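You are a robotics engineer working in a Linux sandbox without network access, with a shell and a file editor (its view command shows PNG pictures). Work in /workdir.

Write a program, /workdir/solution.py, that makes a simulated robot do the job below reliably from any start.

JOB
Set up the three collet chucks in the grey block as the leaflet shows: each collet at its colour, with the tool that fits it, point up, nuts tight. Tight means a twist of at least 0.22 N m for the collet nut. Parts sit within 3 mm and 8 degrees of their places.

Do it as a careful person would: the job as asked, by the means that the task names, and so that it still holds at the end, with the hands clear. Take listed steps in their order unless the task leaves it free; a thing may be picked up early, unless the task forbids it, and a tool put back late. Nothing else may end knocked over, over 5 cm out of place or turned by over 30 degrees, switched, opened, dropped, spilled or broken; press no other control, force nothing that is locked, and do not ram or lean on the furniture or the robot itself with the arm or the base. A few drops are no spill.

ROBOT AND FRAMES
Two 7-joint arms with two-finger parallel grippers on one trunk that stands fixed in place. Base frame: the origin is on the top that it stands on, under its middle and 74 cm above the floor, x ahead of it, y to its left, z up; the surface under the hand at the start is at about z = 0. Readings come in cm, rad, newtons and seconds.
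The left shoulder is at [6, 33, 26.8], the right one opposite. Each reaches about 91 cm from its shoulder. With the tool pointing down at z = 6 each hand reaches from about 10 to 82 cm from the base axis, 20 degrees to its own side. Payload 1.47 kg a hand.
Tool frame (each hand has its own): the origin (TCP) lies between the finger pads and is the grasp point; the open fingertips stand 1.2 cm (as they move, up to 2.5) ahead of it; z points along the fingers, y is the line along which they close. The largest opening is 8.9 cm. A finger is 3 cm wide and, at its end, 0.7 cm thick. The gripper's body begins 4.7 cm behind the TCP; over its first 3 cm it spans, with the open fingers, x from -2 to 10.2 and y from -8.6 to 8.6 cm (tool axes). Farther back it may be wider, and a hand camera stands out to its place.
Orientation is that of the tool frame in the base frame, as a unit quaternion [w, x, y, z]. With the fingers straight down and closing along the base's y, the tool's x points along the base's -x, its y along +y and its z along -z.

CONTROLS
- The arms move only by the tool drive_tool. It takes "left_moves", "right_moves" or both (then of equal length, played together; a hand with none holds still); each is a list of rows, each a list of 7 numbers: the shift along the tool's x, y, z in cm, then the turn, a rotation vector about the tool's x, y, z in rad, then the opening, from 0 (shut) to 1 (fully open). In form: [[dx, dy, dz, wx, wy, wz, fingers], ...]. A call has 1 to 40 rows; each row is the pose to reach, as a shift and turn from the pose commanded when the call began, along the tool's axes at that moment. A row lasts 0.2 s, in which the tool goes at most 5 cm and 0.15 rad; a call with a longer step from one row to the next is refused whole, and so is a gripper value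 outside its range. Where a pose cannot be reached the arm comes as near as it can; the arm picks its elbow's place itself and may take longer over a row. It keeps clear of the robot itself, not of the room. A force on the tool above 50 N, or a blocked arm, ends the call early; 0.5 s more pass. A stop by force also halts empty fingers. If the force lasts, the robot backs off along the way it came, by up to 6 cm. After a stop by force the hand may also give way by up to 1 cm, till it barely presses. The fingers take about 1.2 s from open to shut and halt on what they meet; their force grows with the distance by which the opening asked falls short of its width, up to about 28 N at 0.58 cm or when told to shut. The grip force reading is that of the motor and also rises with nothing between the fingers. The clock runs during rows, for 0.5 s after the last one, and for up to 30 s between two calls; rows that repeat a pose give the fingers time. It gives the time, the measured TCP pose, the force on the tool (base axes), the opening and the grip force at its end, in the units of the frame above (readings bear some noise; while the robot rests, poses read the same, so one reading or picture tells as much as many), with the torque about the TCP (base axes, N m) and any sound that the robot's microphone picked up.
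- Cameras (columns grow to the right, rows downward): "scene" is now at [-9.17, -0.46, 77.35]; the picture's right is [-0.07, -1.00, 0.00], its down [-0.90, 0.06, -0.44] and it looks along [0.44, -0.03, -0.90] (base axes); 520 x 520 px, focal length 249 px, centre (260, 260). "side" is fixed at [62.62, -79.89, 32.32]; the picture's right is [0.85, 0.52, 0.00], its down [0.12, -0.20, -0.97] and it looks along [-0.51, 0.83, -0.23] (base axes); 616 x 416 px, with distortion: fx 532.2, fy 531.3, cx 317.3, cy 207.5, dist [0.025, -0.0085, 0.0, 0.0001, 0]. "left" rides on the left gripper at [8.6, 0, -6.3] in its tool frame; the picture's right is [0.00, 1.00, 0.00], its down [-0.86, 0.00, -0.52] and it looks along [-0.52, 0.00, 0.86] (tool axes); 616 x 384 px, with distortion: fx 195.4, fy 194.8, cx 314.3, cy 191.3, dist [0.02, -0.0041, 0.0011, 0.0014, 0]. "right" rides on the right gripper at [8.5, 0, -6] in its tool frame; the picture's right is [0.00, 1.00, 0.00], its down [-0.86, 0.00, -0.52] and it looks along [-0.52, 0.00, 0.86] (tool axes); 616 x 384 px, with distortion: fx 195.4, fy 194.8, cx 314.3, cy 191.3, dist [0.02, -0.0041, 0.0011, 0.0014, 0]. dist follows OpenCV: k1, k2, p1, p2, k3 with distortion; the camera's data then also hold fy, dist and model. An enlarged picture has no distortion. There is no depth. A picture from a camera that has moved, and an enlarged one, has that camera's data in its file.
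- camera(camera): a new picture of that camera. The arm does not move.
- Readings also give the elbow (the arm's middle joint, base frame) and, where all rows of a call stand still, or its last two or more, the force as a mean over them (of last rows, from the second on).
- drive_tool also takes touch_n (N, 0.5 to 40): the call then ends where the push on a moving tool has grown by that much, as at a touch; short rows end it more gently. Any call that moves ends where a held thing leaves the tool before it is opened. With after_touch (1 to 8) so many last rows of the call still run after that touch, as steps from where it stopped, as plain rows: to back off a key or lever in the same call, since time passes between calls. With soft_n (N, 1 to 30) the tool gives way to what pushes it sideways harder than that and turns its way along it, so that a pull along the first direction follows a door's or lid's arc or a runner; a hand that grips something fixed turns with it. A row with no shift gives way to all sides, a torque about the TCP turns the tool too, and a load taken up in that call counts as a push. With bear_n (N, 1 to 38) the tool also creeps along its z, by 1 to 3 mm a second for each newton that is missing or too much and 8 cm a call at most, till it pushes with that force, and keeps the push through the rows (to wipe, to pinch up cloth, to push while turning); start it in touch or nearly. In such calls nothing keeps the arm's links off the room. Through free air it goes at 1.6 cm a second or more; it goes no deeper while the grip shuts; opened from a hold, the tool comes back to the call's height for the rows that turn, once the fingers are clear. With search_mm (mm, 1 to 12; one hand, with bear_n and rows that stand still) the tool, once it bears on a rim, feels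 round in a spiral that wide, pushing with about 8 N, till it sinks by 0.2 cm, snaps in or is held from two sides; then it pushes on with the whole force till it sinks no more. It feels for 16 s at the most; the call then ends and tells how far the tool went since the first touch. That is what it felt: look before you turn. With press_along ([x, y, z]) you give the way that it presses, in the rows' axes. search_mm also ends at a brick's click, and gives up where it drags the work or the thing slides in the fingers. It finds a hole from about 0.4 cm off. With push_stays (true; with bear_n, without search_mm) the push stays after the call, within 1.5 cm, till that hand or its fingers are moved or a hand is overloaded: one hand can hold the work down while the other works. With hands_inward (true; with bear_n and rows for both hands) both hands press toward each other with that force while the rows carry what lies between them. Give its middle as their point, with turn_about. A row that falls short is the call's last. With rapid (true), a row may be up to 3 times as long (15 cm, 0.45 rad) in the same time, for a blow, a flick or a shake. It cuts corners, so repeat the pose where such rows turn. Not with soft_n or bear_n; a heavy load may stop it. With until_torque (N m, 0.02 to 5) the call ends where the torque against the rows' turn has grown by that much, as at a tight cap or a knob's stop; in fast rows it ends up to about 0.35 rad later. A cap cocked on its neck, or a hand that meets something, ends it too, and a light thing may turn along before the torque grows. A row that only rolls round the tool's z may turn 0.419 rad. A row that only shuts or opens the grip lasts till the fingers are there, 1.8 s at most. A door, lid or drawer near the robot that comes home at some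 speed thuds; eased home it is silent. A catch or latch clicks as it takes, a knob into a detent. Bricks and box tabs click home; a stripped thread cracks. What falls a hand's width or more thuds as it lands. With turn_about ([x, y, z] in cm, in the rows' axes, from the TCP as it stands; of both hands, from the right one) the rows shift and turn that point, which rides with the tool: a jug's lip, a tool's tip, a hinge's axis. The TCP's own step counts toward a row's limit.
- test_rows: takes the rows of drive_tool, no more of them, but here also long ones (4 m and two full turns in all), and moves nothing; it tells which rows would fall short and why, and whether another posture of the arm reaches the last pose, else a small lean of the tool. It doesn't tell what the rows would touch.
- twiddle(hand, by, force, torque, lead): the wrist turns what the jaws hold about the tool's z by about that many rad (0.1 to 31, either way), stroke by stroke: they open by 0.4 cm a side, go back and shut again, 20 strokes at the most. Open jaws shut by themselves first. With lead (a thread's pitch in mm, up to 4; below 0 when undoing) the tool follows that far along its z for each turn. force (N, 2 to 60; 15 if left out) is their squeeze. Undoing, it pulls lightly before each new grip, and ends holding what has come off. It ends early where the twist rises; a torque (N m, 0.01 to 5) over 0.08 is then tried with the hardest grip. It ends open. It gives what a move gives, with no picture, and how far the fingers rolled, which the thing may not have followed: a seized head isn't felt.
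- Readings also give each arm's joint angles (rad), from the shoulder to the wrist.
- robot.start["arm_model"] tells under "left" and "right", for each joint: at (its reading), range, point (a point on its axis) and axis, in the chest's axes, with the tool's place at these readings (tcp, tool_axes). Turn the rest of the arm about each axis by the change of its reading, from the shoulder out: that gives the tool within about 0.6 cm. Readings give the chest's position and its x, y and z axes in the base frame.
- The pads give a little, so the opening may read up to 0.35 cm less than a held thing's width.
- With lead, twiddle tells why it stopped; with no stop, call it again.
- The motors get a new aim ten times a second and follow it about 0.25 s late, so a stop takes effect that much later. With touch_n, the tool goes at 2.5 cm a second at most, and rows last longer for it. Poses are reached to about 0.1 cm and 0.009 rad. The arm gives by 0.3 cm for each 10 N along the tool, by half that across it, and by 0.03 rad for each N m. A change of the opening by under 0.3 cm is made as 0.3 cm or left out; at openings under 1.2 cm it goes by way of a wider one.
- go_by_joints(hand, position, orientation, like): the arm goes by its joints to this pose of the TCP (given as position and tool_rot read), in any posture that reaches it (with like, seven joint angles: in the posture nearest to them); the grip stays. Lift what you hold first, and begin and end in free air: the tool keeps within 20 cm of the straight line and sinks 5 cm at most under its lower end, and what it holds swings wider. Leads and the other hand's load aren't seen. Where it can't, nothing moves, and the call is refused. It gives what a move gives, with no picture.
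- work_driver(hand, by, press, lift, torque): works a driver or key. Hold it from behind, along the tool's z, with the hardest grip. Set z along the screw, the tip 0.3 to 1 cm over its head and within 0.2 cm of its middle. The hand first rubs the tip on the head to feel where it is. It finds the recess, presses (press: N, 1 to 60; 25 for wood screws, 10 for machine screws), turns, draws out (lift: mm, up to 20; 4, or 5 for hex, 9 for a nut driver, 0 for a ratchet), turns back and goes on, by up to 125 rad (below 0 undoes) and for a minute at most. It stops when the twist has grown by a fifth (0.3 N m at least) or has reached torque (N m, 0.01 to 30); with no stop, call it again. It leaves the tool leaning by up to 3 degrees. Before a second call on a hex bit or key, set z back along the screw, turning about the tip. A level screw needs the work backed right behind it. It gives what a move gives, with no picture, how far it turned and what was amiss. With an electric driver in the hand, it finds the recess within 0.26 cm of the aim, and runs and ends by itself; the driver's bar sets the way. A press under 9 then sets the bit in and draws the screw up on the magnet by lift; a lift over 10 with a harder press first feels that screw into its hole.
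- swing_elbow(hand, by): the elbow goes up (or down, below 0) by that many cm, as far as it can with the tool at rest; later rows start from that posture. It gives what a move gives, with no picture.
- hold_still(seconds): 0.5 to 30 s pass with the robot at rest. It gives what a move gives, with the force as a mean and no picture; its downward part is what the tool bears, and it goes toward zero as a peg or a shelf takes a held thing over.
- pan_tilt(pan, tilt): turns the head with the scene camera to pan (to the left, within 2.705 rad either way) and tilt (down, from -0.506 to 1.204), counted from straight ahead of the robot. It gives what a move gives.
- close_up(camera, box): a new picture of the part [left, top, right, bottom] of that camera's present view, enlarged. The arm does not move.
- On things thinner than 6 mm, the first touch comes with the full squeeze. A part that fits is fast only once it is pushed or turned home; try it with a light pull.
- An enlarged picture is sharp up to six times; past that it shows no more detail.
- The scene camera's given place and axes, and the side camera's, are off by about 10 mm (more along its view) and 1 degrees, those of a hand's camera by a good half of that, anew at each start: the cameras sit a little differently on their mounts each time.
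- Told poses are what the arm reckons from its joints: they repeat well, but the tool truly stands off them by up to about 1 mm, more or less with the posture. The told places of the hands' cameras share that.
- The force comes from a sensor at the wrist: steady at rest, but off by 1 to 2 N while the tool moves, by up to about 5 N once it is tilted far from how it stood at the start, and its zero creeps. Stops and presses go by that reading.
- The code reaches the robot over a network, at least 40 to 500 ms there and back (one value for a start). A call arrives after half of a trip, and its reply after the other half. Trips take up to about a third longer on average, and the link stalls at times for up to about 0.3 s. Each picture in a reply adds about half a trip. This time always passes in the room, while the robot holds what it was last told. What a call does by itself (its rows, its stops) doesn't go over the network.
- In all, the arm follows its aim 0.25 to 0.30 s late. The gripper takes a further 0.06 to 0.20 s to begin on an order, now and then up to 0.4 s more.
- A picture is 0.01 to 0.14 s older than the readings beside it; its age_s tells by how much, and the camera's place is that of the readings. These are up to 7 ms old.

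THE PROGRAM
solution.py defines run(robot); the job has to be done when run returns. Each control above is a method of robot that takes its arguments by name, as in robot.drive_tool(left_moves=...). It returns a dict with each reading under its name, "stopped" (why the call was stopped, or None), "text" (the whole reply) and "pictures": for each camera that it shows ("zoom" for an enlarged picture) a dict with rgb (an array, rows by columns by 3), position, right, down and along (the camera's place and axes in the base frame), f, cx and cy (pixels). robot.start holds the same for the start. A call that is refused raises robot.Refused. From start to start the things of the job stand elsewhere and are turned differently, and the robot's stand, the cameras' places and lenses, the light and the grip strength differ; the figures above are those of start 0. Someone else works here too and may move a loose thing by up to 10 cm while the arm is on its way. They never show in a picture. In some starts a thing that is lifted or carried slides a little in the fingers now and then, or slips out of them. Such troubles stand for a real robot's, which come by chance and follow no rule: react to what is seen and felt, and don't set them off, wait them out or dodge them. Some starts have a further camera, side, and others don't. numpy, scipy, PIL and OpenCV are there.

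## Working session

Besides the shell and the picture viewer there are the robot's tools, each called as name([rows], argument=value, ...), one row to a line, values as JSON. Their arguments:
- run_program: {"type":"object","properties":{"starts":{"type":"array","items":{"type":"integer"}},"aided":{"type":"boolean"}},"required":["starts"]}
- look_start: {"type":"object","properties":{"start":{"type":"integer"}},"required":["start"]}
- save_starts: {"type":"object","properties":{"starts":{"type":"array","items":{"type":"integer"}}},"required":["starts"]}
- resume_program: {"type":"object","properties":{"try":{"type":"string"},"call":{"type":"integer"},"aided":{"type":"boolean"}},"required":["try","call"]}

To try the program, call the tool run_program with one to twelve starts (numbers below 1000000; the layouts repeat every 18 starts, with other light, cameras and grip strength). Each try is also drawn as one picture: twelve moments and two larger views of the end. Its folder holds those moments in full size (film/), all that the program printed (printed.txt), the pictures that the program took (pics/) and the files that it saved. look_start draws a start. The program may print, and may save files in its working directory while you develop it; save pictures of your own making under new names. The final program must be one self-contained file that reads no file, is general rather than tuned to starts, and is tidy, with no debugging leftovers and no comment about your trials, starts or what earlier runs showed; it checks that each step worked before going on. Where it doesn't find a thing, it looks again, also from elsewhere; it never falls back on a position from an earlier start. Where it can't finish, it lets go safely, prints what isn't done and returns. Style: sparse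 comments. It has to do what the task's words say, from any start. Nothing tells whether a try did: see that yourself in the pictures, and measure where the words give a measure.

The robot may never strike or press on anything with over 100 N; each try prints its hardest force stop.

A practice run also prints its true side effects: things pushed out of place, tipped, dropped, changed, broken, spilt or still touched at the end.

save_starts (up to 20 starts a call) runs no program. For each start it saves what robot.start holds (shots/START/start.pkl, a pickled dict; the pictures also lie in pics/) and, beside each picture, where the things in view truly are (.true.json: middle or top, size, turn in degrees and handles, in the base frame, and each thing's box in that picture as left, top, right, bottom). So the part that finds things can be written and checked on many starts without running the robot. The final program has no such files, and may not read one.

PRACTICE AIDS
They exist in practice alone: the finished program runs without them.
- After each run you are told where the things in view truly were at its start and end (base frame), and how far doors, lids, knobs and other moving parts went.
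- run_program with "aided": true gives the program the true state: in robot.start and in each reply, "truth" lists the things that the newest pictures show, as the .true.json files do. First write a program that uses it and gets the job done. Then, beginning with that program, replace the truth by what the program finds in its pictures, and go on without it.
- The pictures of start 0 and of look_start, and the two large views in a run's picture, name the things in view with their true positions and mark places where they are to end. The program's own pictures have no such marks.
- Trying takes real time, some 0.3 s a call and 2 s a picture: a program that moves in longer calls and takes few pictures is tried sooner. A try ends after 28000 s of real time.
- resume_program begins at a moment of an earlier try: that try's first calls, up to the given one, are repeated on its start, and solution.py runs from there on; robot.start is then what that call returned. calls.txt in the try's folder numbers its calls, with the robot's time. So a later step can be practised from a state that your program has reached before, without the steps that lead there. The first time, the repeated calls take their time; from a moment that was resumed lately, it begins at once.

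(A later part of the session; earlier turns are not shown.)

```bash
cd /workdir && cat src/g_world.py
```

```text
# ---------------------------------------------------------------- keeping track of the things

class Thing:
    """A shape at pose T, known to about error cm. It rests on the table unless it has a holder."""

    def __init__(self, shape, T, error=0.1, holder=None):
        self.shape, self.T, self.error, self.holder = shape, T, error, holder

    middle = property(lambda self: apply(self.T, self.shape.middle))
    axis = property(lambda self: self.T[:3, 2])
    upright = property(lambda self: self.T[2, 2] > 0.9)

    def solids(self, doubt=1.0):
        return [Solid(self.T @ T, half, min(self.error, doubt)) for T, half in self.shape.bulk]


def stances(shape, view, spot):
    """Groups of poses in which a shape can rest on the table with its key material at that pixel, and their odds."""
    def placed(turn):
        T = shape.settled(pose(turn=turn)) if shape.round else pose(turn=turn)
        anchor = apply(T, shape.anchor)
        return shifted(T, view.at_height(spot, anchor[2]) - anchor)

    if not shape.round:
        yaws = range(0, 180, 6) if shape.key == WOOD else range(-40, 41, 5)
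        return [(1, [placed(rot(Z * rad(yaw))) for yaw in yaws])]
    lean = rot(Y * rad(80 if shape is CHUCK else 90))
    groups = [(0.95 if shape is CHUCK else 0.8, [placed(rot(Z * rad(yaw)) @ lean) for yaw in range(0, 360, 15)])]
    if shape not in TOOLS:
        groups.append((1, [placed(rot(Z * rad(yaw))) for yaw in range(0, 180, 15 if shape is CHUCK else 180)]))
    return groups + ([(0.8, [placed(rot(X * np.pi))])] if shape is NUT or shape in COLLETS else [])


class World:
    def __init__(self):
        self.things, self.confirmed, self.in_rack = [], [], list(TOOLS)
        self.due = {shape: shape.count for shape in [BLOCK, LEAFLET, CARRIER, RACK, CHUCK, NUT] + COLLETS + TOOLS}

    def every(self, shape):
        return [thing for thing in self.things if thing.shape is shape]

    def missing(self, shape):
        return len(self.every(shape)) < self.due[shape]

    def nearest(self, shape, point):
        return min(self.every(shape), key=lambda thing: norm(thing.middle - point), default=None)

    def solids(self, *left_out):
        return [solid for thing in self.things if thing not in left_out for solid in thing.solids()]

    def backdrop(self, view, *left_out):
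        """The material that each pixel should show without those things."""
        image = np.where(view.on_table, TABLE, UNKNOWN).astype(np.uint8)
        things = [thing for thing in self.things if thing not in left_out]
        for thing in sorted(things, key=lambda t: (t.shape.round, -norm(t.middle - view.T[:3, 3]))):
            if thing.shape in (BLOCK, LEAFLET):
                rim = thing.shape.paint(np.zeros_like(image), view, thing.T, 1)
                image[cv2.dilate(rim, np.ones((7, 7))) > 0] = UNKNOWN if thing.shape is LEAFLET else SLATE
            if thing.shape is not LEAFLET:
                thing.shape.paint(image, view, thing.T)
        image[view.blocked] = UNKNOWN
        return image

    def masks(self, view, thing):
        """What lies behind the thing in this picture, and what hides it."""
        hidden = view.blocked.astype(np.uint8)
        eye = view.T[:3, 3]
        for other in self.things:
            if other is not thing and other.shape.round and norm(other.middle - eye) < norm(thing.middle - eye):
                other.shape.paint(hidden, view, other.T, 1)
        return self.backdrop(view, thing), cv2.dilate(hidden, np.ones((5, 5))) > 0

    def floor_under(self, shape, T):
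        """The height that a thing standing there rests on."""
        for carrier in self.every(CARRIER) if shape is CHUCK and T[2, 2] > 0.9 else []:
            if (np.abs(apply(inverse(carrier.T), T[:3, 3])[:2]) < (2.5, 9.5)).all():
                return 0.6
        return 0.5 if shape in TOOLS and T[2, 2] > 0.9 else 0.0

    def refine(self, thing, views, reach):
        """Fits a resting thing's pose to the pictures' edges. Gives the share of its outline that they bear out."""
        shape, start, middle = thing.shape, thing.T, thing.middle
        lying = abs(start[2, 2]) < 0.9
        floor = start[2, 3] if thing.holder else self.floor_under(shape, start)
        across = unit(np.cross(Z, thing.axis))

        def moved(p):
            T = shifted(turned(turned(start, thing.axis * p[4], middle), Z * p[2] + across * p[3], middle), (p[0], p[1], 0))
            return shape.settled(T, floor) if shape.round else T

        masks = {view: self.masks(view, thing) for view in views}
        spread = (1, 1, 0.2 * (lying or shape is CHUCK or not shape.round), *[0.15 * (lying and shape is CHUCK)] * 2)
        p, edges = fit(views, shape, lambda p, view: inverse(view.T) @ moved(p), spread, reach, masks.get)
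        thing.T = moved(p)
        return np.mean([e.support(inverse(e.view.T) @ thing.T) for e in edges])

    def register(self, view):
        """Makes a picture and the grey block agree; the less certain one gives way more."""
        for block in self.every(BLOCK):
            known, error = block.T, view.error_at(block.middle)
            if view.inside(view.project(block.middle)) and self.refine(block, [view], 0.3 + error + block.error) > 0.5:
                weight = block.error ** 2 / (block.error ** 2 + error ** 2)
                known = turned(shifted(known, weight * (block.T - known)[:3, 3]), weight * swing(known[:3, 0], block.T[:3, 0]), block.middle)
                block.error = min(block.error, max(0.8 * error, np.sqrt(weight) * error))
                view.T = shifted(view.T, (known - block.T)[:3, 3])
            block.T = known

    def observe(self, view):
        """Brings what is known up to date with a picture. Things seen better than before are found afresh."""
        self.register(view)
        self.confirmed, earlier = [], []
        for thing in [t for t in self.things if not t.holder and t.shape is not BLOCK]:
            if not view.inside(view.project(thing.middle), -view.scale(thing.middle) * thing.shape.span / 2):
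                continue
            error = view.error_at(thing.middle)
            match = Evidence(view, self.backdrop(view, thing)).match(thing.shape, [thing.T], 0.3 + error + thing.error)
            if match.seen > (0.45 if thing.shape is LEAFLET else 0.85):
                if match.share < 0.15 and match.bare > 0.5:
                    self.things.remove(thing)
                elif match.share < 0.3 or error < 0.8 * thing.error or norm(match.T - thing.T) > 0.5 + error + thing.error:
                    self.things.remove(thing)
                    earlier.append(thing)
                else:
                    self.confirmed.append(thing)
        for shapes in ([BLOCK], [LEAFLET], [CARRIER, RACK], [NUT, CHUCK, TOOLS[2]], *([s] for s in COLLETS + TOOLS[:2])):
            self.discover(view, shapes)
            for thing in [t for t in earlier if t.shape in shapes]:
                if self.missing(thing.shape) and all(norm(t.middle - thing.middle) > thing.shape.radius
                                                     for t in self.things if t.shape in shapes):
                    self.things.append(thing)
            if RACK in shapes:
                self.stock_rack(view)

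    def stock_rack(self, view):
        """Puts the tools that have not been taken yet in the drill block's holes."""
        rack = next((thing for thing in self.confirmed if thing.shape is RACK), None)
        if not rack or not self.in_rack:
            return
        holes = [rack.T @ pose((0, k * RACK_PITCH, 0.5)) for k in (-1, 0, 1)]
        earlier = [thing for thing in self.things if thing.shape in self.in_rack]
        self.things = [thing for thing in self.things if thing not in earlier]
        evidence = Evidence(view, self.backdrop(view))
        gains = [[evidence.match(shape, [T], 0.2).gain + 0.3 * any(t.shape is shape and norm(t.T[:3, 3] - T[:3, 3]) < 2 for t in earlier)
                  for T in holes] for shape in self.in_rack]
        order = max(itertools.permutations(range(3), len(gains)), key=lambda o: sum(g[k] for g, k in zip(gains, o)))
        self.things += [Thing(shape, holes[k], rack.error, rack) for shape, k in zip(self.in_rack, order)]

    def discover(self, view, shapes):
        """Adds the things of these shapes (with one key material) that the picture shows and that were not expected."""
        missing = [s for s in shapes if self.missing(s) and s not in self.in_rack]
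        shapes = [s for s in shapes if s in missing or self.due[s] and s not in TOOLS + [BLOCK, LEAFLET]]
        if not shapes:
            return
        evidence = Evidence(view, self.backdrop(view))
        for spot in evidence.spots(shapes[0], 4 + 3 * len(shapes), 0.07 if missing else 0.3):
            thing = self.explain(view, evidence, shapes, spot)
            if thing:
                if not self.missing(thing.shape):
                    stale = [t for t in self.every(thing.shape) if t not in self.confirmed and not t.holder]
                    if not stale or thing.support < 0.7:
                        continue
                    self.things.remove(min(stale, key=lambda t: norm(t.middle - thing.middle)))
                self.things.append(thing)
                self.confirmed.append(thing)
                evidence = Evidence(view, self.backdrop(view))

    def explain(self, view, evidence, shapes, spot):
        """The thing that best accounts for what the picture shows at that spot, if any does."""
        matches = []
        for shape in shapes:
            for odds, poses in stances(shape, view, spot):
                match = evidence.match(shape, poses, 0.3 * shape.span + 0.4 * np.ptp(shape.keyed, axis=0).max())
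                if match.share > 0.1:
                    T = shape.settled(match.T, self.floor_under(shape, match.T)) if shape.round else match.T
                    match = evidence.match(shape, [T], 0.15 * shape.span)
                    if match.share > 0.25 and match.seen > (0.25 if shape is LEAFLET else 0.75):
                        matches.append((odds, match))
        best, top = None, max([odds * match.gain for odds, match in matches], default=0)
        for odds, match in matches:
            if odds * match.gain < 0.65 * top:
                continue
            shape = match.shape
            thing = Thing(shape, match.T, view.error_at(apply(match.T, shape.middle)) + 0.5 * (1 - match.seen))
            thing.support = self.refine(thing, [view], 0.12 * shape.span)
            thing.merit = odds * match.gain * thing.support
            inside = apply(thing.T, shape.middle + np.outer((-0.3, 0, 0.3), Z * shape.length))
            others = [t for t in self.things if (t in self.confirmed or t.holder or t.shape in (BLOCK, LEAFLET))
                      and not (t.shape is CARRIER and shape is CHUCK and thing.upright)]
            if (thing.support > (0.45 if shape.round else 0.35 if shape is LEAFLET else 0.57) and thing.support + min(match.share, 0.8) - match.clutter > 0.8
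                    and clearance(inside, 0, [s for t in others for s in t.solids(0)]) > 0
                    and (best is None or thing.merit > best.merit)):
                best = thing
        return best
```

```bash
cd /workdir && cat src/h_job.py
```

```text
# ---------------------------------------------------------------- planning looks and grips

AIRSPACE = 10.0  # hands travel above this, since loose things may have been moved
PLAY = 1.6  # how much wider than a part the fingers open
GRID = np.stack(np.meshgrid(np.arange(0, 65, 4), np.arange(-68, 69, 4), [0], indexing="ij"), -1)[:, :, 0].astype(float)

# seat and entry: heights of the part's foot when it is home and when it begins to go in; low: where the fingers end
Part = namedtuple("Part", "shape seat entry low width")
NUT_TIGHT = 9.57


class Socket:
    """One place in the grey block, with the parts that go there in their order."""

    def __init__(self, k):
        self.name, self.y = ("red", "blue", "yellow")[k], SOCKETS[k]
        self.parts = [Part(CHUCK, 0.62, BLOCK_TOP, 6.9, 3.05), Part(COLLETS[k], 7.85, 10.22, 2.2, 1.95),
                      Part(TOOLS[k], 6.6, 11.25, 5.5, 2 * TOOLS[k].radius), Part(NUT, 10.06, 15.4, 0.5, 3.7)]
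        self.filled, self.tight, self.stack = 0, False, None

    part = property(lambda self: self.parts[self.filled])

    def shape(self):
        """What shows of the parts that are in."""
        chuck, collet, tool, nut = self.parts
        shown = [(part.shape, part.seat, part.entry) for part in self.parts[:self.filled]]
        if self.filled == 4:
            foot = NUT_TIGHT if self.tight else nut.seat
            shown = [shown[0], (NUT, foot, 0), (tool.shape, tool.seat, foot + NUT.length)]
        return Shape("stack", DARK, [(material, corners + foot * Z, normal) for shape, foot, level in shown
                                     for material, corners, normal in shape.above(level - foot)])


def look_routes(hand, point, distance, radius, solids, slant):
    """Poses from which the hand's camera sees the point, best at that slant (degrees) from the vertical."""
    routes = []
    for yaw, (pitch, off), stretch in itertools.product(
            range(0, 360, 30), ((15, 15), (30, 30), (0, 12), (0, 30), (30, 12), (45, 25), (45, 10), (-15, 30)), (1, 1.25, 1.6)):
        R = facing(rad(yaw), rad(pitch))
        eye = point - stretch * distance * R @ (-np.sin(rad(off)), 0, np.cos(rad(off)))
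        cost = abs(abs(off - pitch) - slant) / 15 + abs(pitch) / 90 + 3 * (stretch - 1)
        routes.append(Route(cost, pose(eye - R @ hand.camera.mount[:3, 3], R), tag=eye))
    spots = point + 0.6 * radius * np.array([0 * X, 0 * X, X, Y, -X, -Y]) + Z
    sights = np.array([np.linspace(route.tag, spots, 14, axis=1)[:, :-2] for route in routes])
    hidden = clearance(sights, 0.8, solids + hand.arm(1) + hand.other.body() + POLE) < 0
    return [Route(route.cost + 4 * share, *route.poses, tag=route.tag) for route, share in zip(routes, hidden.mean(1))]


def lowest_point(T, width):
    balls = gripper_balls(width)
    return (place_balls(T, balls)[..., 2] - balls[:, 3]).min(-1)


def lean(T):
    """The angle between the fingers and straight down."""
    return angle_between(T[:3, 2], -Z)


def grip_pose(R, foot, axis, low, width):
    """The tool pose, turned as R, whose fingers hold a part from low (along its axis) on."""
    seen = R.T @ axis
    pitch, side = np.arctan2(abs(seen[0]), -seen[2]), 1 if seen[0] >= 0 else -1
    inset = 1.5 * np.cos(pitch) * (1 - pitch / rad(55)) if pitch < rad(55) else 0
    corner = np.array([-1.5 * side, 0, tip_reach(width)])
    G = pose(foot + axis * low - R @ (corner + inset * np.array([side * np.cos(pitch), 0, np.sin(pitch)])), R)
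    corners = [(x, y, tip_reach(width)) for x in (-1.5, 1.5) for y in (-width / 2 - PLAY, width / 2 + PLAY)]
    return shifted(G, Z * max(0, 0.15 - apply(G, corners)[:, 2].min()))


def grips(thing, part):
    """Tool poses that hold the thing, with their costs."""
    foot, axis, low = thing.T[:3, 3], thing.axis, part.low
    lying, inverted = abs(axis[2]) < 0.7, axis[2] < -0.7
    if inverted:
        foot, axis, low = foot + axis * thing.shape.length, -axis, 0.6
    elif lying and thing.shape in COLLETS:
        low = 1.0
    found = []
    frame = rot(Z * bearing(axis)) @ rot(Y * angle_between(Z, axis)) if lying else np.eye(3)
    for yaw, pitch in itertools.product(range(0, 360, 15), (0, 15, -15, 30, -30, 40, -40, 50, -50, 60, -60)):
        G = grip_pose(frame @ facing(rad(yaw), rad(pitch)), foot, axis, low, part.width)
        if lean(G) < rad(62) and abs(G[2, 1]) < (0.3 if thing.shape is CHUCK else 0.05):
            tilts = np.degrees([lean(G), np.pi / 2 - lean(G) if inverted else rad(pitch)])
            found.append((np.abs(tilts).sum() / 90 + (tilts ** 2).sum() / 5000 + 3 * abs(G[2, 1]), G))
    return found


def descent(cost, G, width, rise=AIRSPACE + 1, tag=None):
    """The route that comes straight down from the airspace to G."""
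    return Route(cost, shifted(G, Z * max(rise, AIRSPACE + 1.4 - lowest_point(G, width))), G, tag=tag)


# ---------------------------------------------------------------- the job

class Lost(Trouble):
    """The part is no longer between the fingers."""


class Job:
    def __init__(self, robot):
        shared = dict(robot.start)
        left, right = self.hands = [Hand(robot, name, shared) for name in ("left", "right")]
        left.other, right.other = right, left
        self.world, self.sockets = World(), [Socket(k) for k in range(3)]
        self.hand, self.parked = right, []
        self.held, self.grip = None, None
        self.eyes, self.last_seen = [], {}

    def do(self):
        self.search(lambda: not any(self.world.missing(shape) for shape in self.world.due), np.array([30, -8, 0]), 27, 9)
        if not self.world.every(BLOCK):
            raise Trouble("the grey block was not found")
        for stage, socket in itertools.product(range(4), self.sockets):
            if socket.filled == stage:
                self.fill(socket)
            if stage == 3 and not socket.tight:
                self.tighten(socket)

    def undone(self):
        return [f"{part.shape.name} at {socket.name}" for socket in self.sockets for part in socket.parts[socket.filled:]
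                ] + [f"tightening at {socket.name}" for socket in self.sockets if not socket.tight]

    # -- getting about

    def obstacles(self, *left_out):
        unseen = [Solid(pose((68, 0, 13)), (22, 90, 14))] if self.world.missing(LEAFLET) else []
        return self.world.solids(self.held, *left_out) + unseen

    def airspace(self):
        return self.obstacles() + [Solid(pose((35, 0, 0)), (45, 90, AIRSPACE))]

    def hands_for(self, *points):
        """The hands that reach the first point, the best for all the points first."""
        def radii(hand):
            return norm((np.array(points) - hand.chain.base)[:, :2], axis=1)

        def cost(hand):
            return (np.maximum(0, 20 - radii(hand)) + np.maximum(0, radii(hand) - 52)).sum() + 4 * (hand is not self.hand)

        return sorted([hand for hand in self.hands if radii(hand)[0] < 76], key=cost)

    def park(self, hand):
        side = np.sign(hand.chain.base[1])
        routes = [Route(0.05 * (x - 8), pose((x, side * 68, 32), facing(rad(yaw)))) for x in (8, 20) for yaw in (0, 180, 90, -90)]
        if hand not in self.parked and hand.go(routes, self.airspace()):
            self.parked.append(hand)

    def use(self, hand):
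        self.park(hand.other)
        self.hand, self.parked = hand, [h for h in self.parked if h is not hand]

    def feel(self, *goals, step=0.45, touch=4.0):
        """Moves the hand until it touches something. Tells whether it got all the way."""
        self.hand.move(*goals, step=step, turn=0.05, touch_n=touch)
        self.check_hold()
        return self.hand.arrived

    def rise(self, by=0.0):
        """Takes the hand straight up into the airspace."""
        hand = self.hand
        bottom = min([lowest_point(hand.aim, hand.width), *(apply(hand.aim, hand.load[:, :3])[:, 2] - hand.load[:, 3])])
        by = max(by, AIRSPACE + 1 - bottom)
        if by > 0.1:
            hand.move(shifted(hand.aim, Z * min(by, 1.5)), step=0.5) if by > 1.5 and self.held else None
            hand.move(shifted(hand.aim, Z * (by - 1.5 * (by > 1.5 and self.held is not None))), step=1.5)
        self.check_hold()

    # -- looking

    def look(self, point, distance, radius, slant=0):
        for hand in self.hands_for(point):
            self.use(hand)
            routes = [Route(route.cost + 1.5 * sum(norm(route.tag - eye) < 0.3 * distance for eye in self.eyes), *route.poses)
                      for route in look_routes(hand, point, distance, radius, self.world.solids(), slant)]
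            if hand.go(routes, self.airspace(), width=OPENING):
                if not hand.camera.calibrated:
                    hand.camera.calibrate(point)
                if hand.opening < 1:
                    hand.set_gap(OPENING)
                view = hand.camera.take(around(point, radius))
                self.eyes.append(view.T[:3, 3])
                return view
        return None

    def search(self, done, near, spread, looks):
        """Looks over the table, most closely round near, until done() holds."""
        self.eyes = []
        unseen = np.exp(-0.5 * (norm((GRID - near)[..., :2], axis=-1) / spread) ** 2) + 0.01
        for k in range(looks):
            if done():
                break
            heaps = cv2.GaussianBlur(unseen, (0, 0), 3, borderType=cv2.BORDER_CONSTANT)
            point = GRID[np.unravel_index(heaps.argmax(), heaps.shape)]
            view = self.look(point, 42 if spread > 20 else 36, 22 if spread > 20 else 17, 20 * (k % 3 == 2 and k > 2))
            unseen *= np.where(norm(GRID - point, axis=-1) < 14, 0.6, 1)
            if view:
                self.world.observe(view)
                backdrop = self.world.backdrop(view)
                clear = np.where(backdrop == TABLE, view.likeness[TABLE], ~view.blocked)
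                clear = cv2.blur(clear.astype(np.float32), (25, 25))
                uv = view.project(GRID + 2 * Z)
                aside = norm((GRID - view.T[:3, 3])[..., :2], axis=-1)
                plain = view.inside(uv, 20) & (lookup(clear, uv) > 0.8) & (aside < 36)
                unseen *= np.where(plain, np.where(aside < 6, 0.3, 0.06), 1)
        return done()

    def seat_pose(self, socket, z):
        base = socket.stack.T if socket.stack else self.world.every(BLOCK)[0].T @ pose((0, socket.y, 0))
        return shifted(base, Z * z)

    def locate(self, socket, view):
        """Fits what the socket's next part goes into."""
        target = socket.stack or self.world.every(BLOCK)[0]
        spread = (0.3, 0.3, 0, 0, 0, 0.02, 0)
        T, support = fit_pose(view, target.shape, [target.T], self.seat_pose(socket, 0), spread, 0.45, self.world.masks(view, target))
        if support > 0.45:
            target.T, target.error = T, 0.1

    # -- holding

    def check_hold(self):
        if self.held:
            self.held.T = self.hand.T @ self.grip
            if self.hand.width < 0.6 * 2 * self.held.shape.radius * (0.66 if self.held.shape is CHUCK else 1):
                raise Lost(f"the {self.held.shape.name} slipped out of the fingers")

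    def set_grip(self, grip):
        self.grip, self.held.T = grip, self.hand.T @ grip
        self.hand.load = self.held.shape.balls()
        self.hand.load[:, :3] = apply(grip, self.hand.load[:, :3])

    def measure_grip(self, view):
        """Finds how the held part sits between the fingers."""
        hand, thing = self.hand, self.held
        near_half = Shape("fingers", DARK, [(m, np.maximum(c, (0, -99, -99)), n) for m, c, n in fingers_shape(hand.width).pieces], [None])
        hidden = cv2.dilate(near_half.paint(view.linkage().astype(np.uint8), view, hand.T, 1), np.ones((7, 7))) > 0
        masks = self.world.backdrop(view, thing), hidden
        pivot = hand.T @ pose((0, 0, tip_reach(hand.width) - 1))
        starts = [turned(shifted(hand.T @ self.grip, -Z * slide), pivot[:3, 1] * tilt, pivot[:3, 3])
                  for tilt in (0, 0.2, -0.2) for slide in (0, 0.4, 0.9, -0.5)]
        spread = 0.3, 0.05, 0.3, 0.01, 0.05, 0.01, 0.05 * (thing.shape is CHUCK)
        T, support = fit_pose(view, thing.shape, starts, pivot, spread, 0.3, masks, enough=0.6)
        if support > 0.4:
            self.set_grip(inverse(hand.T) @ T)
        return support

    def let_go(self, width):
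        self.held.T, self.held.holder = self.hand.T @ self.grip, None
        self.held, self.hand.load = None, np.zeros((0, 4))
        self.hand.set_gap(width + PLAY)

    def approach(self, socket):
        """Brings a hand over a part that the socket needs next. Gives the part and the route down to it."""
        world, shape, seat = self.world, socket.part.shape, self.seat_pose(socket, 0)[:3, 3]
        if not world.every(shape) and not self.search(lambda: world.every(shape), self.last_seen.get(shape, seat), 14, 12):
            raise Trouble(f"the {shape.name} was not found")
        gap = socket.part.width + PLAY
        for thing in sorted(world.every(shape), key=lambda t: (t.holder is not socket, t.upright, norm(t.middle - seat))):
            near, choices = self.obstacles(thing), grips(thing, socket.part)
            choices = [descent(cost, G, gap) for cost, G in choices if self.hand.hand_gap(G, near, gap) > 0]
            for hand in self.hands_for(thing.middle, seat) if choices else []:
                self.use(hand)
                hand.set_gap(gap)
                route = hand.go(self.rated(choices, thing, socket), self.airspace(), near)
                if route:
                    self.last_seen[shape] = thing.middle
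                    return thing, route
        raise Trouble(f"the {shape.name} is out of reach")

    def pick(self, socket):
        """Takes up the socket's next part."""
        thing, route = self.approach(socket)
        hand, world, part = self.hand, self.world, socket.part
        shape, gap = part.shape, part.width + PLAY
        planned = thing.T
        if not isinstance(thing.holder, Socket):
            world.observe(hand.camera.take(around(thing.middle, 10)))
            thing = world.nearest(shape, thing.middle)
        G = self.regripped(route.poses[-1], planned, thing)
        top = apply(thing.T, shape.corners)[:, 2].max()
        above = max(0, top + 2 - lowest_point(G, gap))
        if not self.feel(shifted(G, Z * (route.poses[0][2, 3] - G[2, 3])), shifted(G, Z * above)):
            raise Trouble(f"something is in the way to the {shape.name}")
        planned, view = thing.T, hand.camera.take(around(thing.middle, shape.span + 1))
        if world.refine(thing, [view], 0.35) < 0.4:
            world.things.remove(thing)
            raise Trouble(f"the {shape.name} is not where it was")
        G = self.regripped(G, planned, thing)
        if not self.feel(shifted(G, Z * above), G, step=0.35, touch=3):
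            raise Trouble(f"the fingers met something at the {shape.name}")

        hand.set_gap(0)
        if not -0.4 < hand.width - part.width < 0.25:
            hand.set_gap(gap + 1)
            thing.error = 2
            raise Trouble(f"the fingers did not close on the {shape.name}")
        grip = inverse(hand.T) @ thing.T
        grip[1, 3] = 0
        self.held, thing.holder = thing, hand
        self.set_grip(turned(grip, swing(grip[:3, 2], unit(grip[:3, 2] * (1, 0, 1))), grip[:3, 3]))
        world.in_rack = [tool for tool in world.in_rack if tool is not shape]
        self.rise()

    def rated(self, routes, thing, socket):
        """The routes to grips, with the cost of seating the part from each grip added."""
        gap = socket.part.width + PLAY
        routes = self.hand.screen(routes, self.obstacles(thing), gap)
        onward = [Route(r.cost, *r.poses, tag=route) for route in routes if thing.shape is CHUCK
                  for r in self.seat_routes(socket, inverse(route.poses[-1]) @ thing.T)]
        fits = self.hand.screen(onward, self.obstacles(socket.stack, thing), gap)
        return [Route(route.cost + min([r.cost for r in fits if r.tag is route], default=2), *route.poses) for route in routes]

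    def regripped(self, G, planned, thing):
        """The grip G, planned for the thing at another pose, moved along with it."""
        if thing:
            middle = apply(planned, thing.shape.middle)
            turn = swing(planned[:3, 2], thing.axis)
            G = shifted(turned(G, turn, middle), thing.middle - middle)
            gap, others = self.hand.width, self.obstacles(thing)
            if norm(thing.middle - middle) < 1.5 and norm(turn) < 0.25 and self.hand.hand_gap(G, others, gap) > -0.1:
                return G
        raise Trouble("a part has been moved")

    # -- putting in

    def seat_routes(self, socket, grip, any_spin=False):
        part = socket.part
        seat = self.seat_pose(socket, part.seat)
        spins = range(0, 360, 180 if part.shape is CHUCK and not any_spin else 15)
        rise = max(part.entry + 3.5, AIRSPACE + 1.3) - part.seat
        return [descent(0, seat @ pose(turn=rot(Z * rad(spin))) @ inverse(grip), part.width, rise, tag=rad(spin)) for spin in spins]

    def insert(self, socket):
        """Lowers the held part into its place and lets go of it."""
        hand, part = self.hand, socket.part
        for _ in range(5):
            near, room = self.obstacles(socket.stack), part.width + PLAY
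            route = hand.go(self.seat_routes(socket, self.grip), self.airspace(), near, room)
            keyed = route is not None and part.shape is CHUCK
            route = route or hand.go(self.seat_routes(socket, self.grip, any_spin=True), self.airspace(), near, room)
            self.check_hold()
            if not route:
                raise Trouble(f"the {part.shape.name} cannot be brought to the {socket.name} place as it is held")
            mouth = self.seat_pose(socket, part.entry)[:3, 3]
            view = hand.camera.take(np.vstack([apply(self.held.T, part.shape.corners), around(mouth, 1.5),
                                               around(mouth * (1, 1, 0) + 7 * Z, 3.5)]))
            self.measure_grip(view)
            self.locate(socket, view)
            G = self.seat_pose(socket, part.seat) @ pose(turn=rot(Z * route.tag)) @ inverse(self.grip)
            off = inverse(route.poses[-1]) @ G
            if norm(off[:3, 3]) < 1 and norm(rotvec(off[:3, :3])) < 0.1 and self.lower(socket, G, keyed):
                return self.let_go(part.width)
            self.rise(max(0, part.entry + 3 - self.held.T[2, 3]))
        raise Trouble(f"the {part.shape.name} does not go in at {socket.name}")

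    def lower(self, socket, G, keyed):
        """Feels the held part down to its seat at G. Tells whether it is far enough in to be let go."""
        hand, part = self.hand, socket.part

        def short():
            return self.held.T[2, 3] - part.seat

        hand.move(shifted(G, Z * (hand.aim[2, 3] - G[2, 3])), step=0.5, turn=0.05)
        self.feel(shifted(G, -Z * 0.6), step=0.3)
        for angle in (3, -3, 6, -6, 10, -10, 0) if keyed else ():
            if not 0.45 < short() < 1.4:
                break
            lifted = shifted(hand.aim, Z * 1.0)
            again = turned(G, Z * rad(angle), self.seat_pose(socket, 0)[:3, 3])
            hand.move(lifted, shifted(again, Z * (lifted[2, 3] - G[2, 3])), step=0.5, turn=0.05)
            self.feel(shifted(again, -Z * 0.6), step=0.25)
        return short() < (1.5 if part.shape in (CHUCK, NUT) else part.entry - part.seat - 0.9)

    def inspect(self, socket, view=None):
        """Looks at the socket's next part from where the hand is. Gives its pose if it stands there."""
        part = socket.part
        shape, seat = part.shape, self.seat_pose(socket, part.seat)
        view = self.hand.camera.take(np.vstack([around(seat[:3, 3] * (1, 1, 0) + z * Z, 3.2) for z in (6.5, part.seat + shape.length)]))
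        self.locate(socket, view)
        seat = self.seat_pose(socket, part.seat)
        level = {CHUCK: 4.8, NUT: -1}.get(shape, shape.length - 1.2)
        top = Shape(shape.name, shape.key, shape.above(level))
        starts = [shifted(seat, Z * z) for z in ((0, 0.83) if shape is CHUCK else (0, 0.5, 1, 1.5, 2))]
        if shape is CHUCK:
            starts += [starts[1] @ pose(turn=rot(Z * rad(spin))) for spin in range(20, 180, 20)]
        masks = self.world.masks(view, self.world.nearest(shape, seat[:3, 3]))
        T, support = fit_pose(view, top, starts, seat, (0.04, 0.04, 0.3, 0, 0, 0, 0.1 * (shape is CHUCK)), 0.25, masks, enough=0.8)
        return T if support > 0.5 else None

    def fill(self, socket):
        """Gets the socket's next part seated."""
        part, world = socket.part, self.world
        for _ in range(8):
            try:
                self.pick(socket)
                thing = self.held
                self.insert(socket)
                thing.holder = socket
                self.rise(part.shape.length - part.low + 3 if part.shape is not NUT else 8)
                T = self.inspect(socket)
                if T is None:
                    world.things.remove(thing)
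                    self.last_seen[part.shape] = thing.middle
                    raise Trouble(f"the {part.shape.name} did not stay in its place")
                thing.T = T
                if T[2, 3] > part.seat + 0.25:
                    raise Trouble(f"the {part.shape.name} stands too high")
                world.things = [t for t in world.things if t not in (thing, socket.stack)]
                world.due[part.shape] -= 1
                seat = self.seat_pose(socket, 0)
                socket.filled += 1
                socket.stack = Thing(socket.shape(), seat, holder=socket)
                world.things.append(socket.stack)
                return
            except Trouble as trouble:
                print(f"{socket.name}: {trouble}")
                self.recover(socket)
        raise Trouble(f"the {part.shape.name} could not be set in at {socket.name}")

    def recover(self, socket):
        """Gets the hand empty and into the airspace."""
        try:
            self.rise()
            if self.held:
                self.set_down(socket)
        except Lost:
            thing = self.held
            self.let_go(self.hand.width + 3)
            self.world.things.remove(thing)
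            self.last_seen[thing.shape] = thing.middle
        self.rise()

    def set_down(self, socket):
        """Stands the held part on a free spot that both hands reach, or else lays it there."""
        hand, thing = self.hand, self.held
        spots = GRID.reshape(-1, 3)
        radii = np.array([norm(spots - h.chain.base, axis=1) for h in self.hands])
        room = clearance(spots[:, None] + Z, 0, self.obstacles() + POLE)
        cost = (np.maximum(0, 9 - room) + np.maximum(0, 25 - radii).sum(0) / 3 + np.maximum(0, radii - 52).sum(0) / 6
                + norm(spots - self.seat_pose(socket, 0)[:3, 3], axis=1) / 30)
        routes = [descent(cost[k] + extra, T, hand.width + PLAY)
                  for k in np.argsort(cost)[:4] for extra, stance in ((0, np.eye(3)), (2, rot(Y * np.pi / 2)))
                  for yaw in range(0, 360, 30) for spin in range(0, 360, 30 if extra else 360)
                  for T in [thing.shape.settled(pose(spots[k], rot(Z * rad(yaw)) @ stance @ rot(Z * rad(spin)))) @ inverse(self.grip)]
                  if lean(T) < rad(65) and abs(T[2, 1]) < 0.3]
        route = hand.go(routes, self.airspace(), self.obstacles(), hand.width + PLAY)
        self.check_hold()
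        self.feel(shifted(route.poses[-1], -Z * 0.8) if route else shifted(hand.aim, -Z * hand.aim[2, 3]), step=0.35, touch=3)
        self.let_go(hand.width)
        thing.error = 1

    def tighten(self, socket):
        """Runs the nut down and twists it tight."""
        nut = socket.parts[3]
        for _ in range(4):
            seat = self.seat_pose(socket, nut.seat)[:3, 3]
            routes = [descent(0, grip_pose(facing(rad(yaw)), seat, Z, nut.low, nut.width), nut.width, 7.5) for yaw in range(0, 360, 15)]
            for hand in self.hands_for(seat):
                self.use(hand)
                hand.set_gap(nut.width + PLAY)
                route = hand.go(routes, self.airspace(), self.obstacles(socket.stack))
                if route:
                    break
            else:
                raise Trouble(f"the nut at {socket.name} is out of reach")
            self.locate(socket, hand.camera.take(np.vstack([around(seat + z * Z, 3) for z in (-3.5, 3)])))
            G = shifted(route.poses[-1], self.seat_pose(socket, nut.seat)[:3, 3] - seat)
            if self.feel(shifted(G, route.poses[0][:3, 3] - route.poses[1][:3, 3]), G):
                for _ in range(3):
                    reply = hand.call("twiddle", hand=hand.name, by=25, force=25, torque=0.35, lead=1.5)
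                    hand.aim, hand.opening = hand.T, hand.width / OPENING
                    if reply["stopped"]:
                        break
                socket.tight = "torque asked for" in (reply["stopped"] or "")
            self.rise(7.5)
            if socket.tight:
                socket.stack.shape = socket.shape()
                return
        raise Trouble(f"the nut at {socket.name} could not be tightened")


def run(robot):
    job = Job(robot)
    try:
        job.do()
    except Trouble as trouble:
        print(f"Stopped: {trouble}.")
    for hand in job.hands:
        job.park(hand)
    print("Not done: " + ", ".join(job.undone()) + "." if job.undone() else "All three chucks are set up.")
```

```bash
cd /workdir && cat dev.py && cat fake.py && cat ed.py && cat lg.py && cat held.py && cat dbg.py
```

```text
# ======== development harness
import pickle, time, sys, os, traceback
np.set_printoptions(precision=2,suppress=True,linewidth=170)
SHAPES={s.name:s for s in [BLOCK,LEAFLET,CARRIER,RACK,CHUCK,NUT]+COLLETS+TOOLS}
class Dev: truth=None; calls=0; pics=0; job=None; t0=time.time(); robot=None
def say(*a):
    with open('say.txt','a') as f: _print(f'[{Dev.calls} p{Dev.pics-1} {time.time()-Dev.t0:.0f}s]',*a,file=f)
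_print=print
def print(*a): say('!!',*a); _print(*a)
def dump(**e):
    with open('log.pkl','ab') as f: pickle.dump(e,f)
class Counted:
    def __init__(s,r): s.r=r; s.start=r.start; s.Refused=r.Refused
    def __getattr__(s,n):
        f=getattr(s.r,n)
        def g(**a):
            Dev.calls+=1
            try: r=f(**a)
            except s.Refused as e: say('REFUSED',n,{k:v for k,v in a.items() if 'moves' not in k and k!='like'},e); raise
            if n=='test_rows' and 'every row is in reach' not in r['text']: say('TEST',r['text'][:260].replace('\n',' '))
            if r.get('stopped') and 'as much as was asked' not in r['stopped']: say('STOPPED',n,r['stopped'][:200])
            if n=='twiddle': say('twiddle',r[a['hand']+'_position'],r[a['hand']+'_joint angles'][6],r['text'].split('head pan')[-1][20:].replace('\n',' '))
            if r.get('truth'): Dev.truth=r['truth']
            snd=[l for l in r.get('text','').split('\n') if 'sound' in l or 'heard' in l]
            if snd: say(snd)
            return r
        return g
def shp(s): return s.name if s.name in SHAPES and SHAPES[s.name] is s else (s.name,s.key,s.pieces)
_take=Camera.take
def take(self,points):
    v=_take(self,points); h=self.hand; v.n=Dev.pics; Dev.pics+=1
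    dump(tag=f'{sys._getframe(1).f_code.co_name} {h.name}',png=cv2.imencode('.png',v.rgb.astype('u1'))[1],f=v.f,centre=v.centre,T=v.T,tool=v.tool,width=v.width,n=v.n,tint=self.tint,
         robot=[(s.T,s.half,s.slack) for s in h.arm()+h.other.body()+POLE],state=state(Dev.job),calls=Dev.calls,truth=Dev.truth)
    return v
Camera.take=take
def wrapf(owner,name,report):
    f=getattr(owner,name) if owner else globals()[name]
    def g(*a,**k):
        r=f(*a,**k); report(r,*a,**k); return r
    setattr(owner,name,g) if owner else globals().__setitem__(name,g)
def fitrep(r,view,shape,starts,frame,*a,**k):
    T,s=r; D=inverse(frame)@T@inverse(starts[0])@frame
    say(' fit',shape.name,'sup %.2f'%s,'foot',T[:3,3],'d',(T[:3,3]-starts[0][:3,3])@frame[:3,:3],'deg',np.degrees(rotvec(D[:3,:3])).round(1)); dump(drawn=view.n,things=[(shp(shape),T)])
wrapf(None,'fit_pose',fitrep)
def obsrep(r,w,view,*a,**k):
    say('observe eye',view.T[:3,3].round(),'missing',[s.name for s in w.due if w.missing(s)]); dump(drawn=view.n,things=[(shp(t.shape),t.T) for t in w.things])
wrapf(World,'observe',obsrep)
def refrep(r,w,thing,views,reach):
    if sys._getframe(2).f_code.co_name!='explain': say(' refine',thing.shape.name,'sup %.2f'%r,thing.T[:3,3],'spin %.1f'%np.degrees(bearing(thing.T[:,0]))); dump(drawn=views[0].n,things=[(shp(thing.shape),thing.T)])
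wrapf(World,'refine',refrep)
wrapf(None,'mount_from_fingers',lambda r,*a:say('mount',r[0][:3,3],'%.2f'%r[1]))
def gorep(r,h,routes,*a,**k):
    c=sys._getframe(2).f_code.co_name
    if c!='park' or not r: say('go',c,h.name,'FAILED' if not r else f'{r.poses[-1][:3,3].round(1)} yaw {np.degrees(bearing(-r.poses[-1][:3,0])):.0f} pitch {np.degrees(np.arcsin(r.poses[-1][2,0])):.0f} cost {r.cost:.1f}')
wrapf(Hand,'go',gorep)
def feelrep(r,j,*a,**k):
    if not r or j.held: say(' feel',r,'tcp',j.hand.T[:3,3],'foot',j.held and j.held.T[:3,3],'F',j.hand.force,'w',j.hand.width)
wrapf(Job,'feel',feelrep)
import io
def state(job):
    class P(pickle.Pickler):
        def persistent_id(s,o):
            if isinstance(o,Hand): return 'hand',o.name
            if isinstance(o,Shape) and SHAPES.get(o.name) is o: return 'shape',o.name
            if isinstance(o,type) and o.__name__ in('Thing','Shape','World','Socket','Part'): return 'class',o.__name__
        def reducer_override(s,o):
            if type(o) is Part: return Part,tuple(o)
            if type(o) in(Thing,Shape,World,Socket): return object.__new__,(type(o),),o.__dict__
            return NotImplemented
    b=io.BytesIO(); P(b).dump((job.__dict__,{h.name:(h.aim,h.opening,h.load,h.camera.mount,h.camera.tint,h.camera.calibrated) for h in job.hands})); return b.getvalue()
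def restore(job,data):
    H={h.name:h for h in job.hands}
    class U(pickle.Unpickler):
        def persistent_load(s,p): return H[p[1]] if p[0]=='hand' else SHAPES[p[1]] if p[0]=='shape' else globals()[p[1]]
    d,hs=U(io.BytesIO(data)).load(); job.__dict__.update(d)
    for n,h in H.items(): h.aim,h.opening,h.load,h.camera.mount,h.camera.tint,h.camera.calibrated=hs[n]
def checkpoint(name):
    f=getattr(Job,name)
    def g(job,socket,*a,**k):
        say('=====',name,socket.name,socket.filled); dump(checkpoint=Dev.calls,state=state(job)); return f(job,socket,*a,**k)
    setattr(Job,name,g)
checkpoint('fill'); checkpoint('tighten')
_init=Job.__init__
def init(job,robot):
    Dev.job=job; _init(job,robot)
    if RESUME:
        with open(RESUME[0],'rb') as f:
            while (e:=pickle.load(f)).get('checkpoint')!=RESUME[1]: pass
        restore(job,e['state']); Dev.calls=RESUME[1]
Job.__init__=init
RESUME=None
_run=run
def run(robot):
    for n in('left','right'):
        if n not in robot.start['pictures']: robot.start['pictures'][n]=robot.camera(camera=n)['pictures'][n]
    _run(Counted(robot)); say('end')
# kinematic stand-in for planning tests:  python3 fake.py LAYOUTS
import sys,json
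import lg; from lg import *
def truth(n):
    T={}
    for f in glob.glob(f'/workdir/shots/{n%18}/pics/*.true.json'):
        for t in json.load(open(f))['things']: T[t['name'],tuple(np.round(t['centre']))]=t
    return list(T.values())
def true_things(n,rng):
    out=[]
    for t in truth(n):
        sh=BY.get(t['name'],BLOCK); R=rot(Z*rad(t['yaw']+(90 if sh in(CARRIER,RACK,LEAFLET,CHUCK) else 0)))
        if t['tilt']>45: R=rot(Z*rad(LYING.get((n,round(t['centre'][0])),t['yaw'])))@rot(Y*rad(t['tilt']))@rot(Z*rng.uniform(0,0.001))
        T=pose(np.array(t['centre'])-R@Z*sh.length/2,R)
        if t['tilt']>45: T=sh.settled(T)
        if sh is LEAFLET: T[2,3]=0
        out.append(Thing(sh,T,0.3))
    return out
LYING={(0, 21): 130, (4, 29): 2, (4, 26): -46, (6, 15): 61, (7, 19): 144, (10, 23): -175, (11, 18): -176, (11, 37): 17, (14, 50): 31, (16, 26): 111}
BLOCKS={0:(27,-5),1:(27,5),2:(27,-20),3:(22,-30),4:(27,-25),5:(27,5),6:(22,-20),7:(22,-10),8:(27,-15),9:(27,-15),10:(27,5),11:(27,-15),12:(27,-15),13:(27,-5),14:(27,-10),15:(27,-5),16:(27,-10),17:(27,-15)}
class Refused(Exception): pass
class Fake:
    Refused=Refused
    def __init__(s,n):
        s.start=pickle.load(open(f'/workdir/shots/{n}/start.pkl','rb')); s.t=0; s.calls=0; s.job=None
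        chest=pose(s.start["chest position"], np.transpose(s.start["chest axes"]))
        s.ch={h:Chain(s.start['arm_model'][h],chest) for h in('left','right')}
        s.q={h:np.array(s.start[h+'_joint angles']) for h in s.ch}; s.w={h:8.88 for h in s.ch}; s.grab=3; s.start.update(s.read())
    def T(s,h): return s.ch[h].tools(s.q[h][None])[0]
    def read(s,stopped=None):
        r=dict(stopped=stopped,text=''); s.calls+=1
        for h in s.ch:
            T=s.T(h); x,y,z,w=Rotation.from_matrix(T[:3,:3]).as_quat()
            r.update({h+'_position':T[:3,3],h+'_tool_rot':[w,x,y,z],h+'_joint angles':s.q[h],h+'_width':s.w[h],h+'_ft_force':[0,0,0],h+'_torque':[0,0,0]})
        return r
    def play(s,a):
        h='left' if 'left_moves' in a else 'right'; rows=np.array(a[h+'_moves']); T0=s.T(h); q=s.q[h][None]; ok=True; last=T0
        for r in rows:
            T=T0@pose(r[:3],rot(r[3:6]))
            for U in between(last,T,3,.15): q,m=s.ch[h].solve(q,U[None],4)
            ok&=m[0]<.3; last=T
        return h,q[0],ok,rows
    def drive_tool(s,**a):
        h,q,ok,rows=s.play(a); s.q[h]=q; s.t+=.2*len(rows)+.8
        P=[pose()]+[pose(r[:3],rot(r[3:6])) for r in rows]
        for A,B in zip(P,P[1:]):
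            D=inverse(A)@B; assert norm(D[:3,3])<=5 and norm(rotvec(D[:3,:3]))<=.15,D
        if not ok: say('   fell short')
        s.w[h]=rows[-1,6]*8.88 or s.grab
        return s.read()
    def test_rows(s,**a): return dict(text='every row is in reach' if s.play(a)[2] else 'short')
    def go_by_joints(s,hand,position,orientation,like):
        w,x,y,z=orientation; q,m=s.ch[hand].solve(np.array([like]),pose(position,Rotation.from_quat([x,y,z,w]).as_matrix())[None],10)
        s.t+=3; s.q[hand]=q[0]; return s.read()
    def hold_still(s,seconds): s.t+=seconds; return s.read()
    def twiddle(s,**a): s.t+=80; return s.read('torque asked for')
LOG=[]
def say(*a): LOG.append(' '.join(map(str,a))); VERBOSE and print(*a)
VERBOSE=False
lg.print=lambda *a:say('!!',*a)
Camera.take=lambda s,p:None
World.observe=lambda s,v:None
World.refine=lambda s,*a:1.0
Job.locate=lambda *a:None
Job.measure_grip=lambda *a:1.0
Job.inspect=lambda j,s,*a:j.seat_pose(s,s.part.seat)
_pick=Job.pick
def pick(j,s,*a): j.hand.robot.grab=s.part.width; say('== pick',s.name,s.part.shape.name); return _pick(j,s,*a)
Job.pick=pick
_go=Hand.go
def go(h,routes,*a,**k):
    t=time.time(); r=_go(h,routes,*a,**k); c=sys._getframe(1).f_code.co_name
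    if c!='park' or not r: say(('go' if r and r.cost<4 else '!! go'),c,h.name,f'FAILED {len(routes)}' if not r else f'{r.poses[-1][:3,3].round(1)} yaw {np.degrees(bearing(-r.poses[-1][:3,0])):.0f} pitch {np.degrees(np.arcsin(r.poses[-1][2,0])):.0f} cost {r.cost:.1f} J6 {h.q[5]:.1f}',f'{time.time()-t:.1f}s')
    return r
Hand.go=go
def make(n,seed=0):
    r=Fake(n); j=Job(r); j.world.things=true_things(n,np.random.default_rng(seed))
    run=f'024_{n}' if n<9 else f'025_{n}'; W=unstate([e for e in entries(run) if 'checkpoint' in e][-1]['state'])[0]['world']
    j.world.things+=[t for t in W.things if t.shape is not BLOCK and j.world.missing(t.shape) and all(norm((t.middle-u.middle)[:2])>2 for u in j.world.every(t.shape))]
    if not j.world.every(BLOCK): j.world.things.append(Thing(BLOCK,pose((*BLOCKS[n],0))))
    for t in j.world.things:
        if t.shape in TOOLS: t.holder=j.world.every(RACK)[0]
    j.search=lambda done,*a:done()
    return r,j
if __name__=='__main__':
    VERBOSE='v' in sys.argv
    for n in np.ravel(eval(sys.argv[1])).tolist():
        LOG.clear(); t=time.time(); r,j=make(n)
        try: j.do()
        except Trouble as e: say('!! STOP',e)
        print('layout',n,f'{time.time()-t:.0f}s calls {r.calls} sim {r.t:.0f}s undone {len(j.undone())}')
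        if not VERBOSE:
            out=[f'{p} | {l}' for k,l in enumerate(LOG) if '!!' in l for p in [[x for x in LOG[:k] if '==' in x][-1]]]
            print('\n'.join(list(dict.fromkeys(re.sub(r' [\d.]+s$','',o) for o in out))[:8]))
def sub(f,a,b,n=1):
    f=f if '/' in f or f.endswith('.py') else [x for x in __import__('glob').glob('/workdir/src/*.py') if x.split('/')[-1].startswith(f)][0]
    s=open(f).read(); assert s.count(a)>=1,(f,a); assert n==0 or s.count(a)==n,(f,a,s.count(a)); open(f,'w').write(s.replace(a,b))
def cut(f,a,b,new):
    f=f if '/' in f or f.endswith('.py') else [x for x in __import__('glob').glob('/workdir/src/*.py') if x.split('/')[-1].startswith(f)][0]
    s=open(f).read(); i=s.index(a); j=s.index(b,i+1) if b else len(s); open(f,'w').write(s[:i]+new+s[j:])
# offline access to dev logs:  python3 lg.py RUN "[pictures]" cols scale
import glob,sys,time,pickle,io,re
_src=''.join(open(f).read() for f in sorted(glob.glob('/workdir/src/*.py')))
exec(compile(_src,'/workdir/solution.py','exec'))
from logmont import sheet
np.set_printoptions(precision=2,suppress=True,linewidth=170)
SHAPES={s.name:s for s in [BLOCK,LEAFLET,CARRIER,RACK,CHUCK,NUT]+COLLETS+TOOLS}
BY={'collet chuck':CHUCK,'collet nut':NUT,'chuck carrier block':CARRIER,'drill block':RACK,'collet chuck leaflet':LEAFLET,**{s.name:s for s in COLLETS+TOOLS}}
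def rundir(run): return sorted(glob.glob(f'/workdir/runs/{run}*' if '_' not in run else f'/workdir/runs/{run.replace("_","_start")}'))[0]
def entries(run):
    out=[]
    with open(rundir(run)+'/log.pkl','rb') as h:
        while True:
            try: out.append(pickle.load(h))
            except EOFError: return out
def pictures(run):
    P={}
    for e in entries(run):
        if 'png' in e: P[e['n']]=e; e['drawn']=[]
        elif 'drawn' in e: P[e['drawn']]['drawn']+=e['things']
    return P
class Cam:
    def __init__(s,e): s.tint=e['tint']; s.mount=inverse(e['tool'])@e['T']; s.calibrated=True
def mkview(e):
    v=View(dict(rgb=cv2.imdecode(e['png'],1),f=e['f'],cx=e['centre'][0]+.5,cy=e['centre'][1]+.5),Cam(e),e['tool'],e['width'],[Solid(*s) for s in e['robot']]); v.e=e; v.n=e['n']
    return v
def draw(view,things,z=1,gamma=1,blocked=False):
    im=cv2.resize((255*(view.rgb/255)**gamma).astype('u1'),None,fx=z,fy=z,interpolation=cv2.INTER_CUBIC)
    if blocked and z==1: im[view.blocked]=im[view.blocked]*(1,.8,.8)
    for s,T in things:
        s=SHAPES[s] if isinstance(s,str) else Shape(*s,bulk=[None]) if isinstance(s,tuple) else s; seen=inverse(view.T)@T
        if apply(seen,s.middle)[2]<3: continue
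        pts,n,a,b=Edges.sample(view,s,seen,None)
        for u in view.pixels(apply(seen,pts[a!=b]))[::2]:
            if abs(u).max()<5000: cv2.circle(im,tuple(np.round(((u+.5)*z-.5)*16).astype(int).tolist()),8,(0,255,0),-1,cv2.LINE_AA,4)
    return im
class Stub:
    def __init__(s,n): s.name=n
def unstate(data,H=None):
    H=H or {n:Stub(n) for n in('left','right')}
    class U(pickle.Unpickler):
        def persistent_load(s,p): return H[p[1]] if p[0]=='hand' else SHAPES[p[1]] if p[0]=='shape' else globals()[p[1]]
        def find_class(s,m,n): return globals()[n] if n in globals() and m in('solution','__main__','program') else super().find_class(m,n)
    return U(io.BytesIO(data)).load()
def show(items,cols=3,z=1,gamma=1,blocked=False):
    ims=[];tags=[];cache={}
    for run,n in items:
        P=cache.setdefault(run,None) or pictures(run); cache[run]=P
        if n in P: e=P[n]; ims.append(draw(mkview(e),e['drawn'],z,gamma,blocked)); tags.append(f"{run} p{n} {e['tag']}")
    sheet(ims,'/workdir/v/a.png',cols,1,tags)
if __name__=='__main__':
    a=sys.argv[1:]; items=[]
    while a and ':' in a[0]: r,ns=a.pop(0).split(':'); items+=[(r,n) for n in np.ravel(eval(ns)).tolist()]
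    show(items,**eval('dict('+','.join(a)+')'))
from lg import *
def rows(run):
    for n,e in pictures(run).items():
        if not e['tag'].startswith('insert'): continue
        d,hs=unstate(e['state']); th=d['held']; prior=e['tool']@d['grip']; sh=th.shape
        c=[t for t in e['truth'] if BY.get(t['name']) is sh]
        if not c or not hs[e['tag'].split()[1]][5]: continue
        t=min(c,key=lambda t:norm(t['centre']-apply(prior,sh.middle)))
        yield n,e,d,sh,prior,t
if __name__=='__main__':
  for run in sys.argv[1:]:
    last=None
    for n,e,d,sh,prior,t in rows(run):
        fitT=e['drawn'][0][1]; R=e['tool'][:3,:3]; P=pictures(run)
        first=not P[n-1]['tag'].startswith('insert')
        tilt=lambda T:np.degrees(angle_between(T[:3,2],Z))
        if first or 'all' in sys.argv: print(run,n,sh.name[:10],'true-prior',(t['centre']-apply(prior,sh.middle))@R,'true-fit',(t['centre']-apply(fitT,sh.middle))@R,'tilt true %s prior %.1f fit %.1f'%(t['tilt'],tilt(prior),tilt(fitT)),'pitch %.0f'%np.degrees(np.arcsin(R[2,0])))
from lg import *
import lg
def debug(run,n,names):
    e=pictures(run)[n]; v=mkview(e); W=unstate(e['state'])[0]['world']
    m0,r0,s0=Evidence.match,World.refine,Evidence.spots
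    def m(s,shape,poses,reach):
        r=m0(s,shape,poses,reach)
        if shape.name in names and r.share>.05: print('  match',shape.name,len(poses),r.T[:3,3],'up %.1f gain %.1f share %.2f seen %.2f clut %.2f'%(r.T[2,2],r.gain,r.share,r.seen,r.clutter))
        return r
    def rf(w,t,views,reach):
        r=r0(w,t,views,reach)
        if t.shape.name in names: print('  refine',t.shape.name,t.T[:3,3],'sup %.2f'%r); out.append((t.shape,t.T))
        return r
    def sp(s,shape,c,l):
        r=s0(s,shape,c,l)
        if any(SHAPES[x].key==shape.key for x in names): print('spots',shape.name,np.round(r).tolist())
        return r
    out=[]; Evidence.match,World.refine,Evidence.spots=m,rf,sp
    print('==',run,n); W.observe(v); Evidence.match,World.refine,Evidence.spots=m0,r0,s0
    print('missing',[s.name for s in W.due if W.missing(s)])
    return draw(v,out,blocked=True)
if __name__=='__main__':
    sheet([debug(r,int(n),x.replace('_',' ').split(',')) for r,n,x in (a.split(':') for a in sys.argv[1:])],'v/a.png',3)
```

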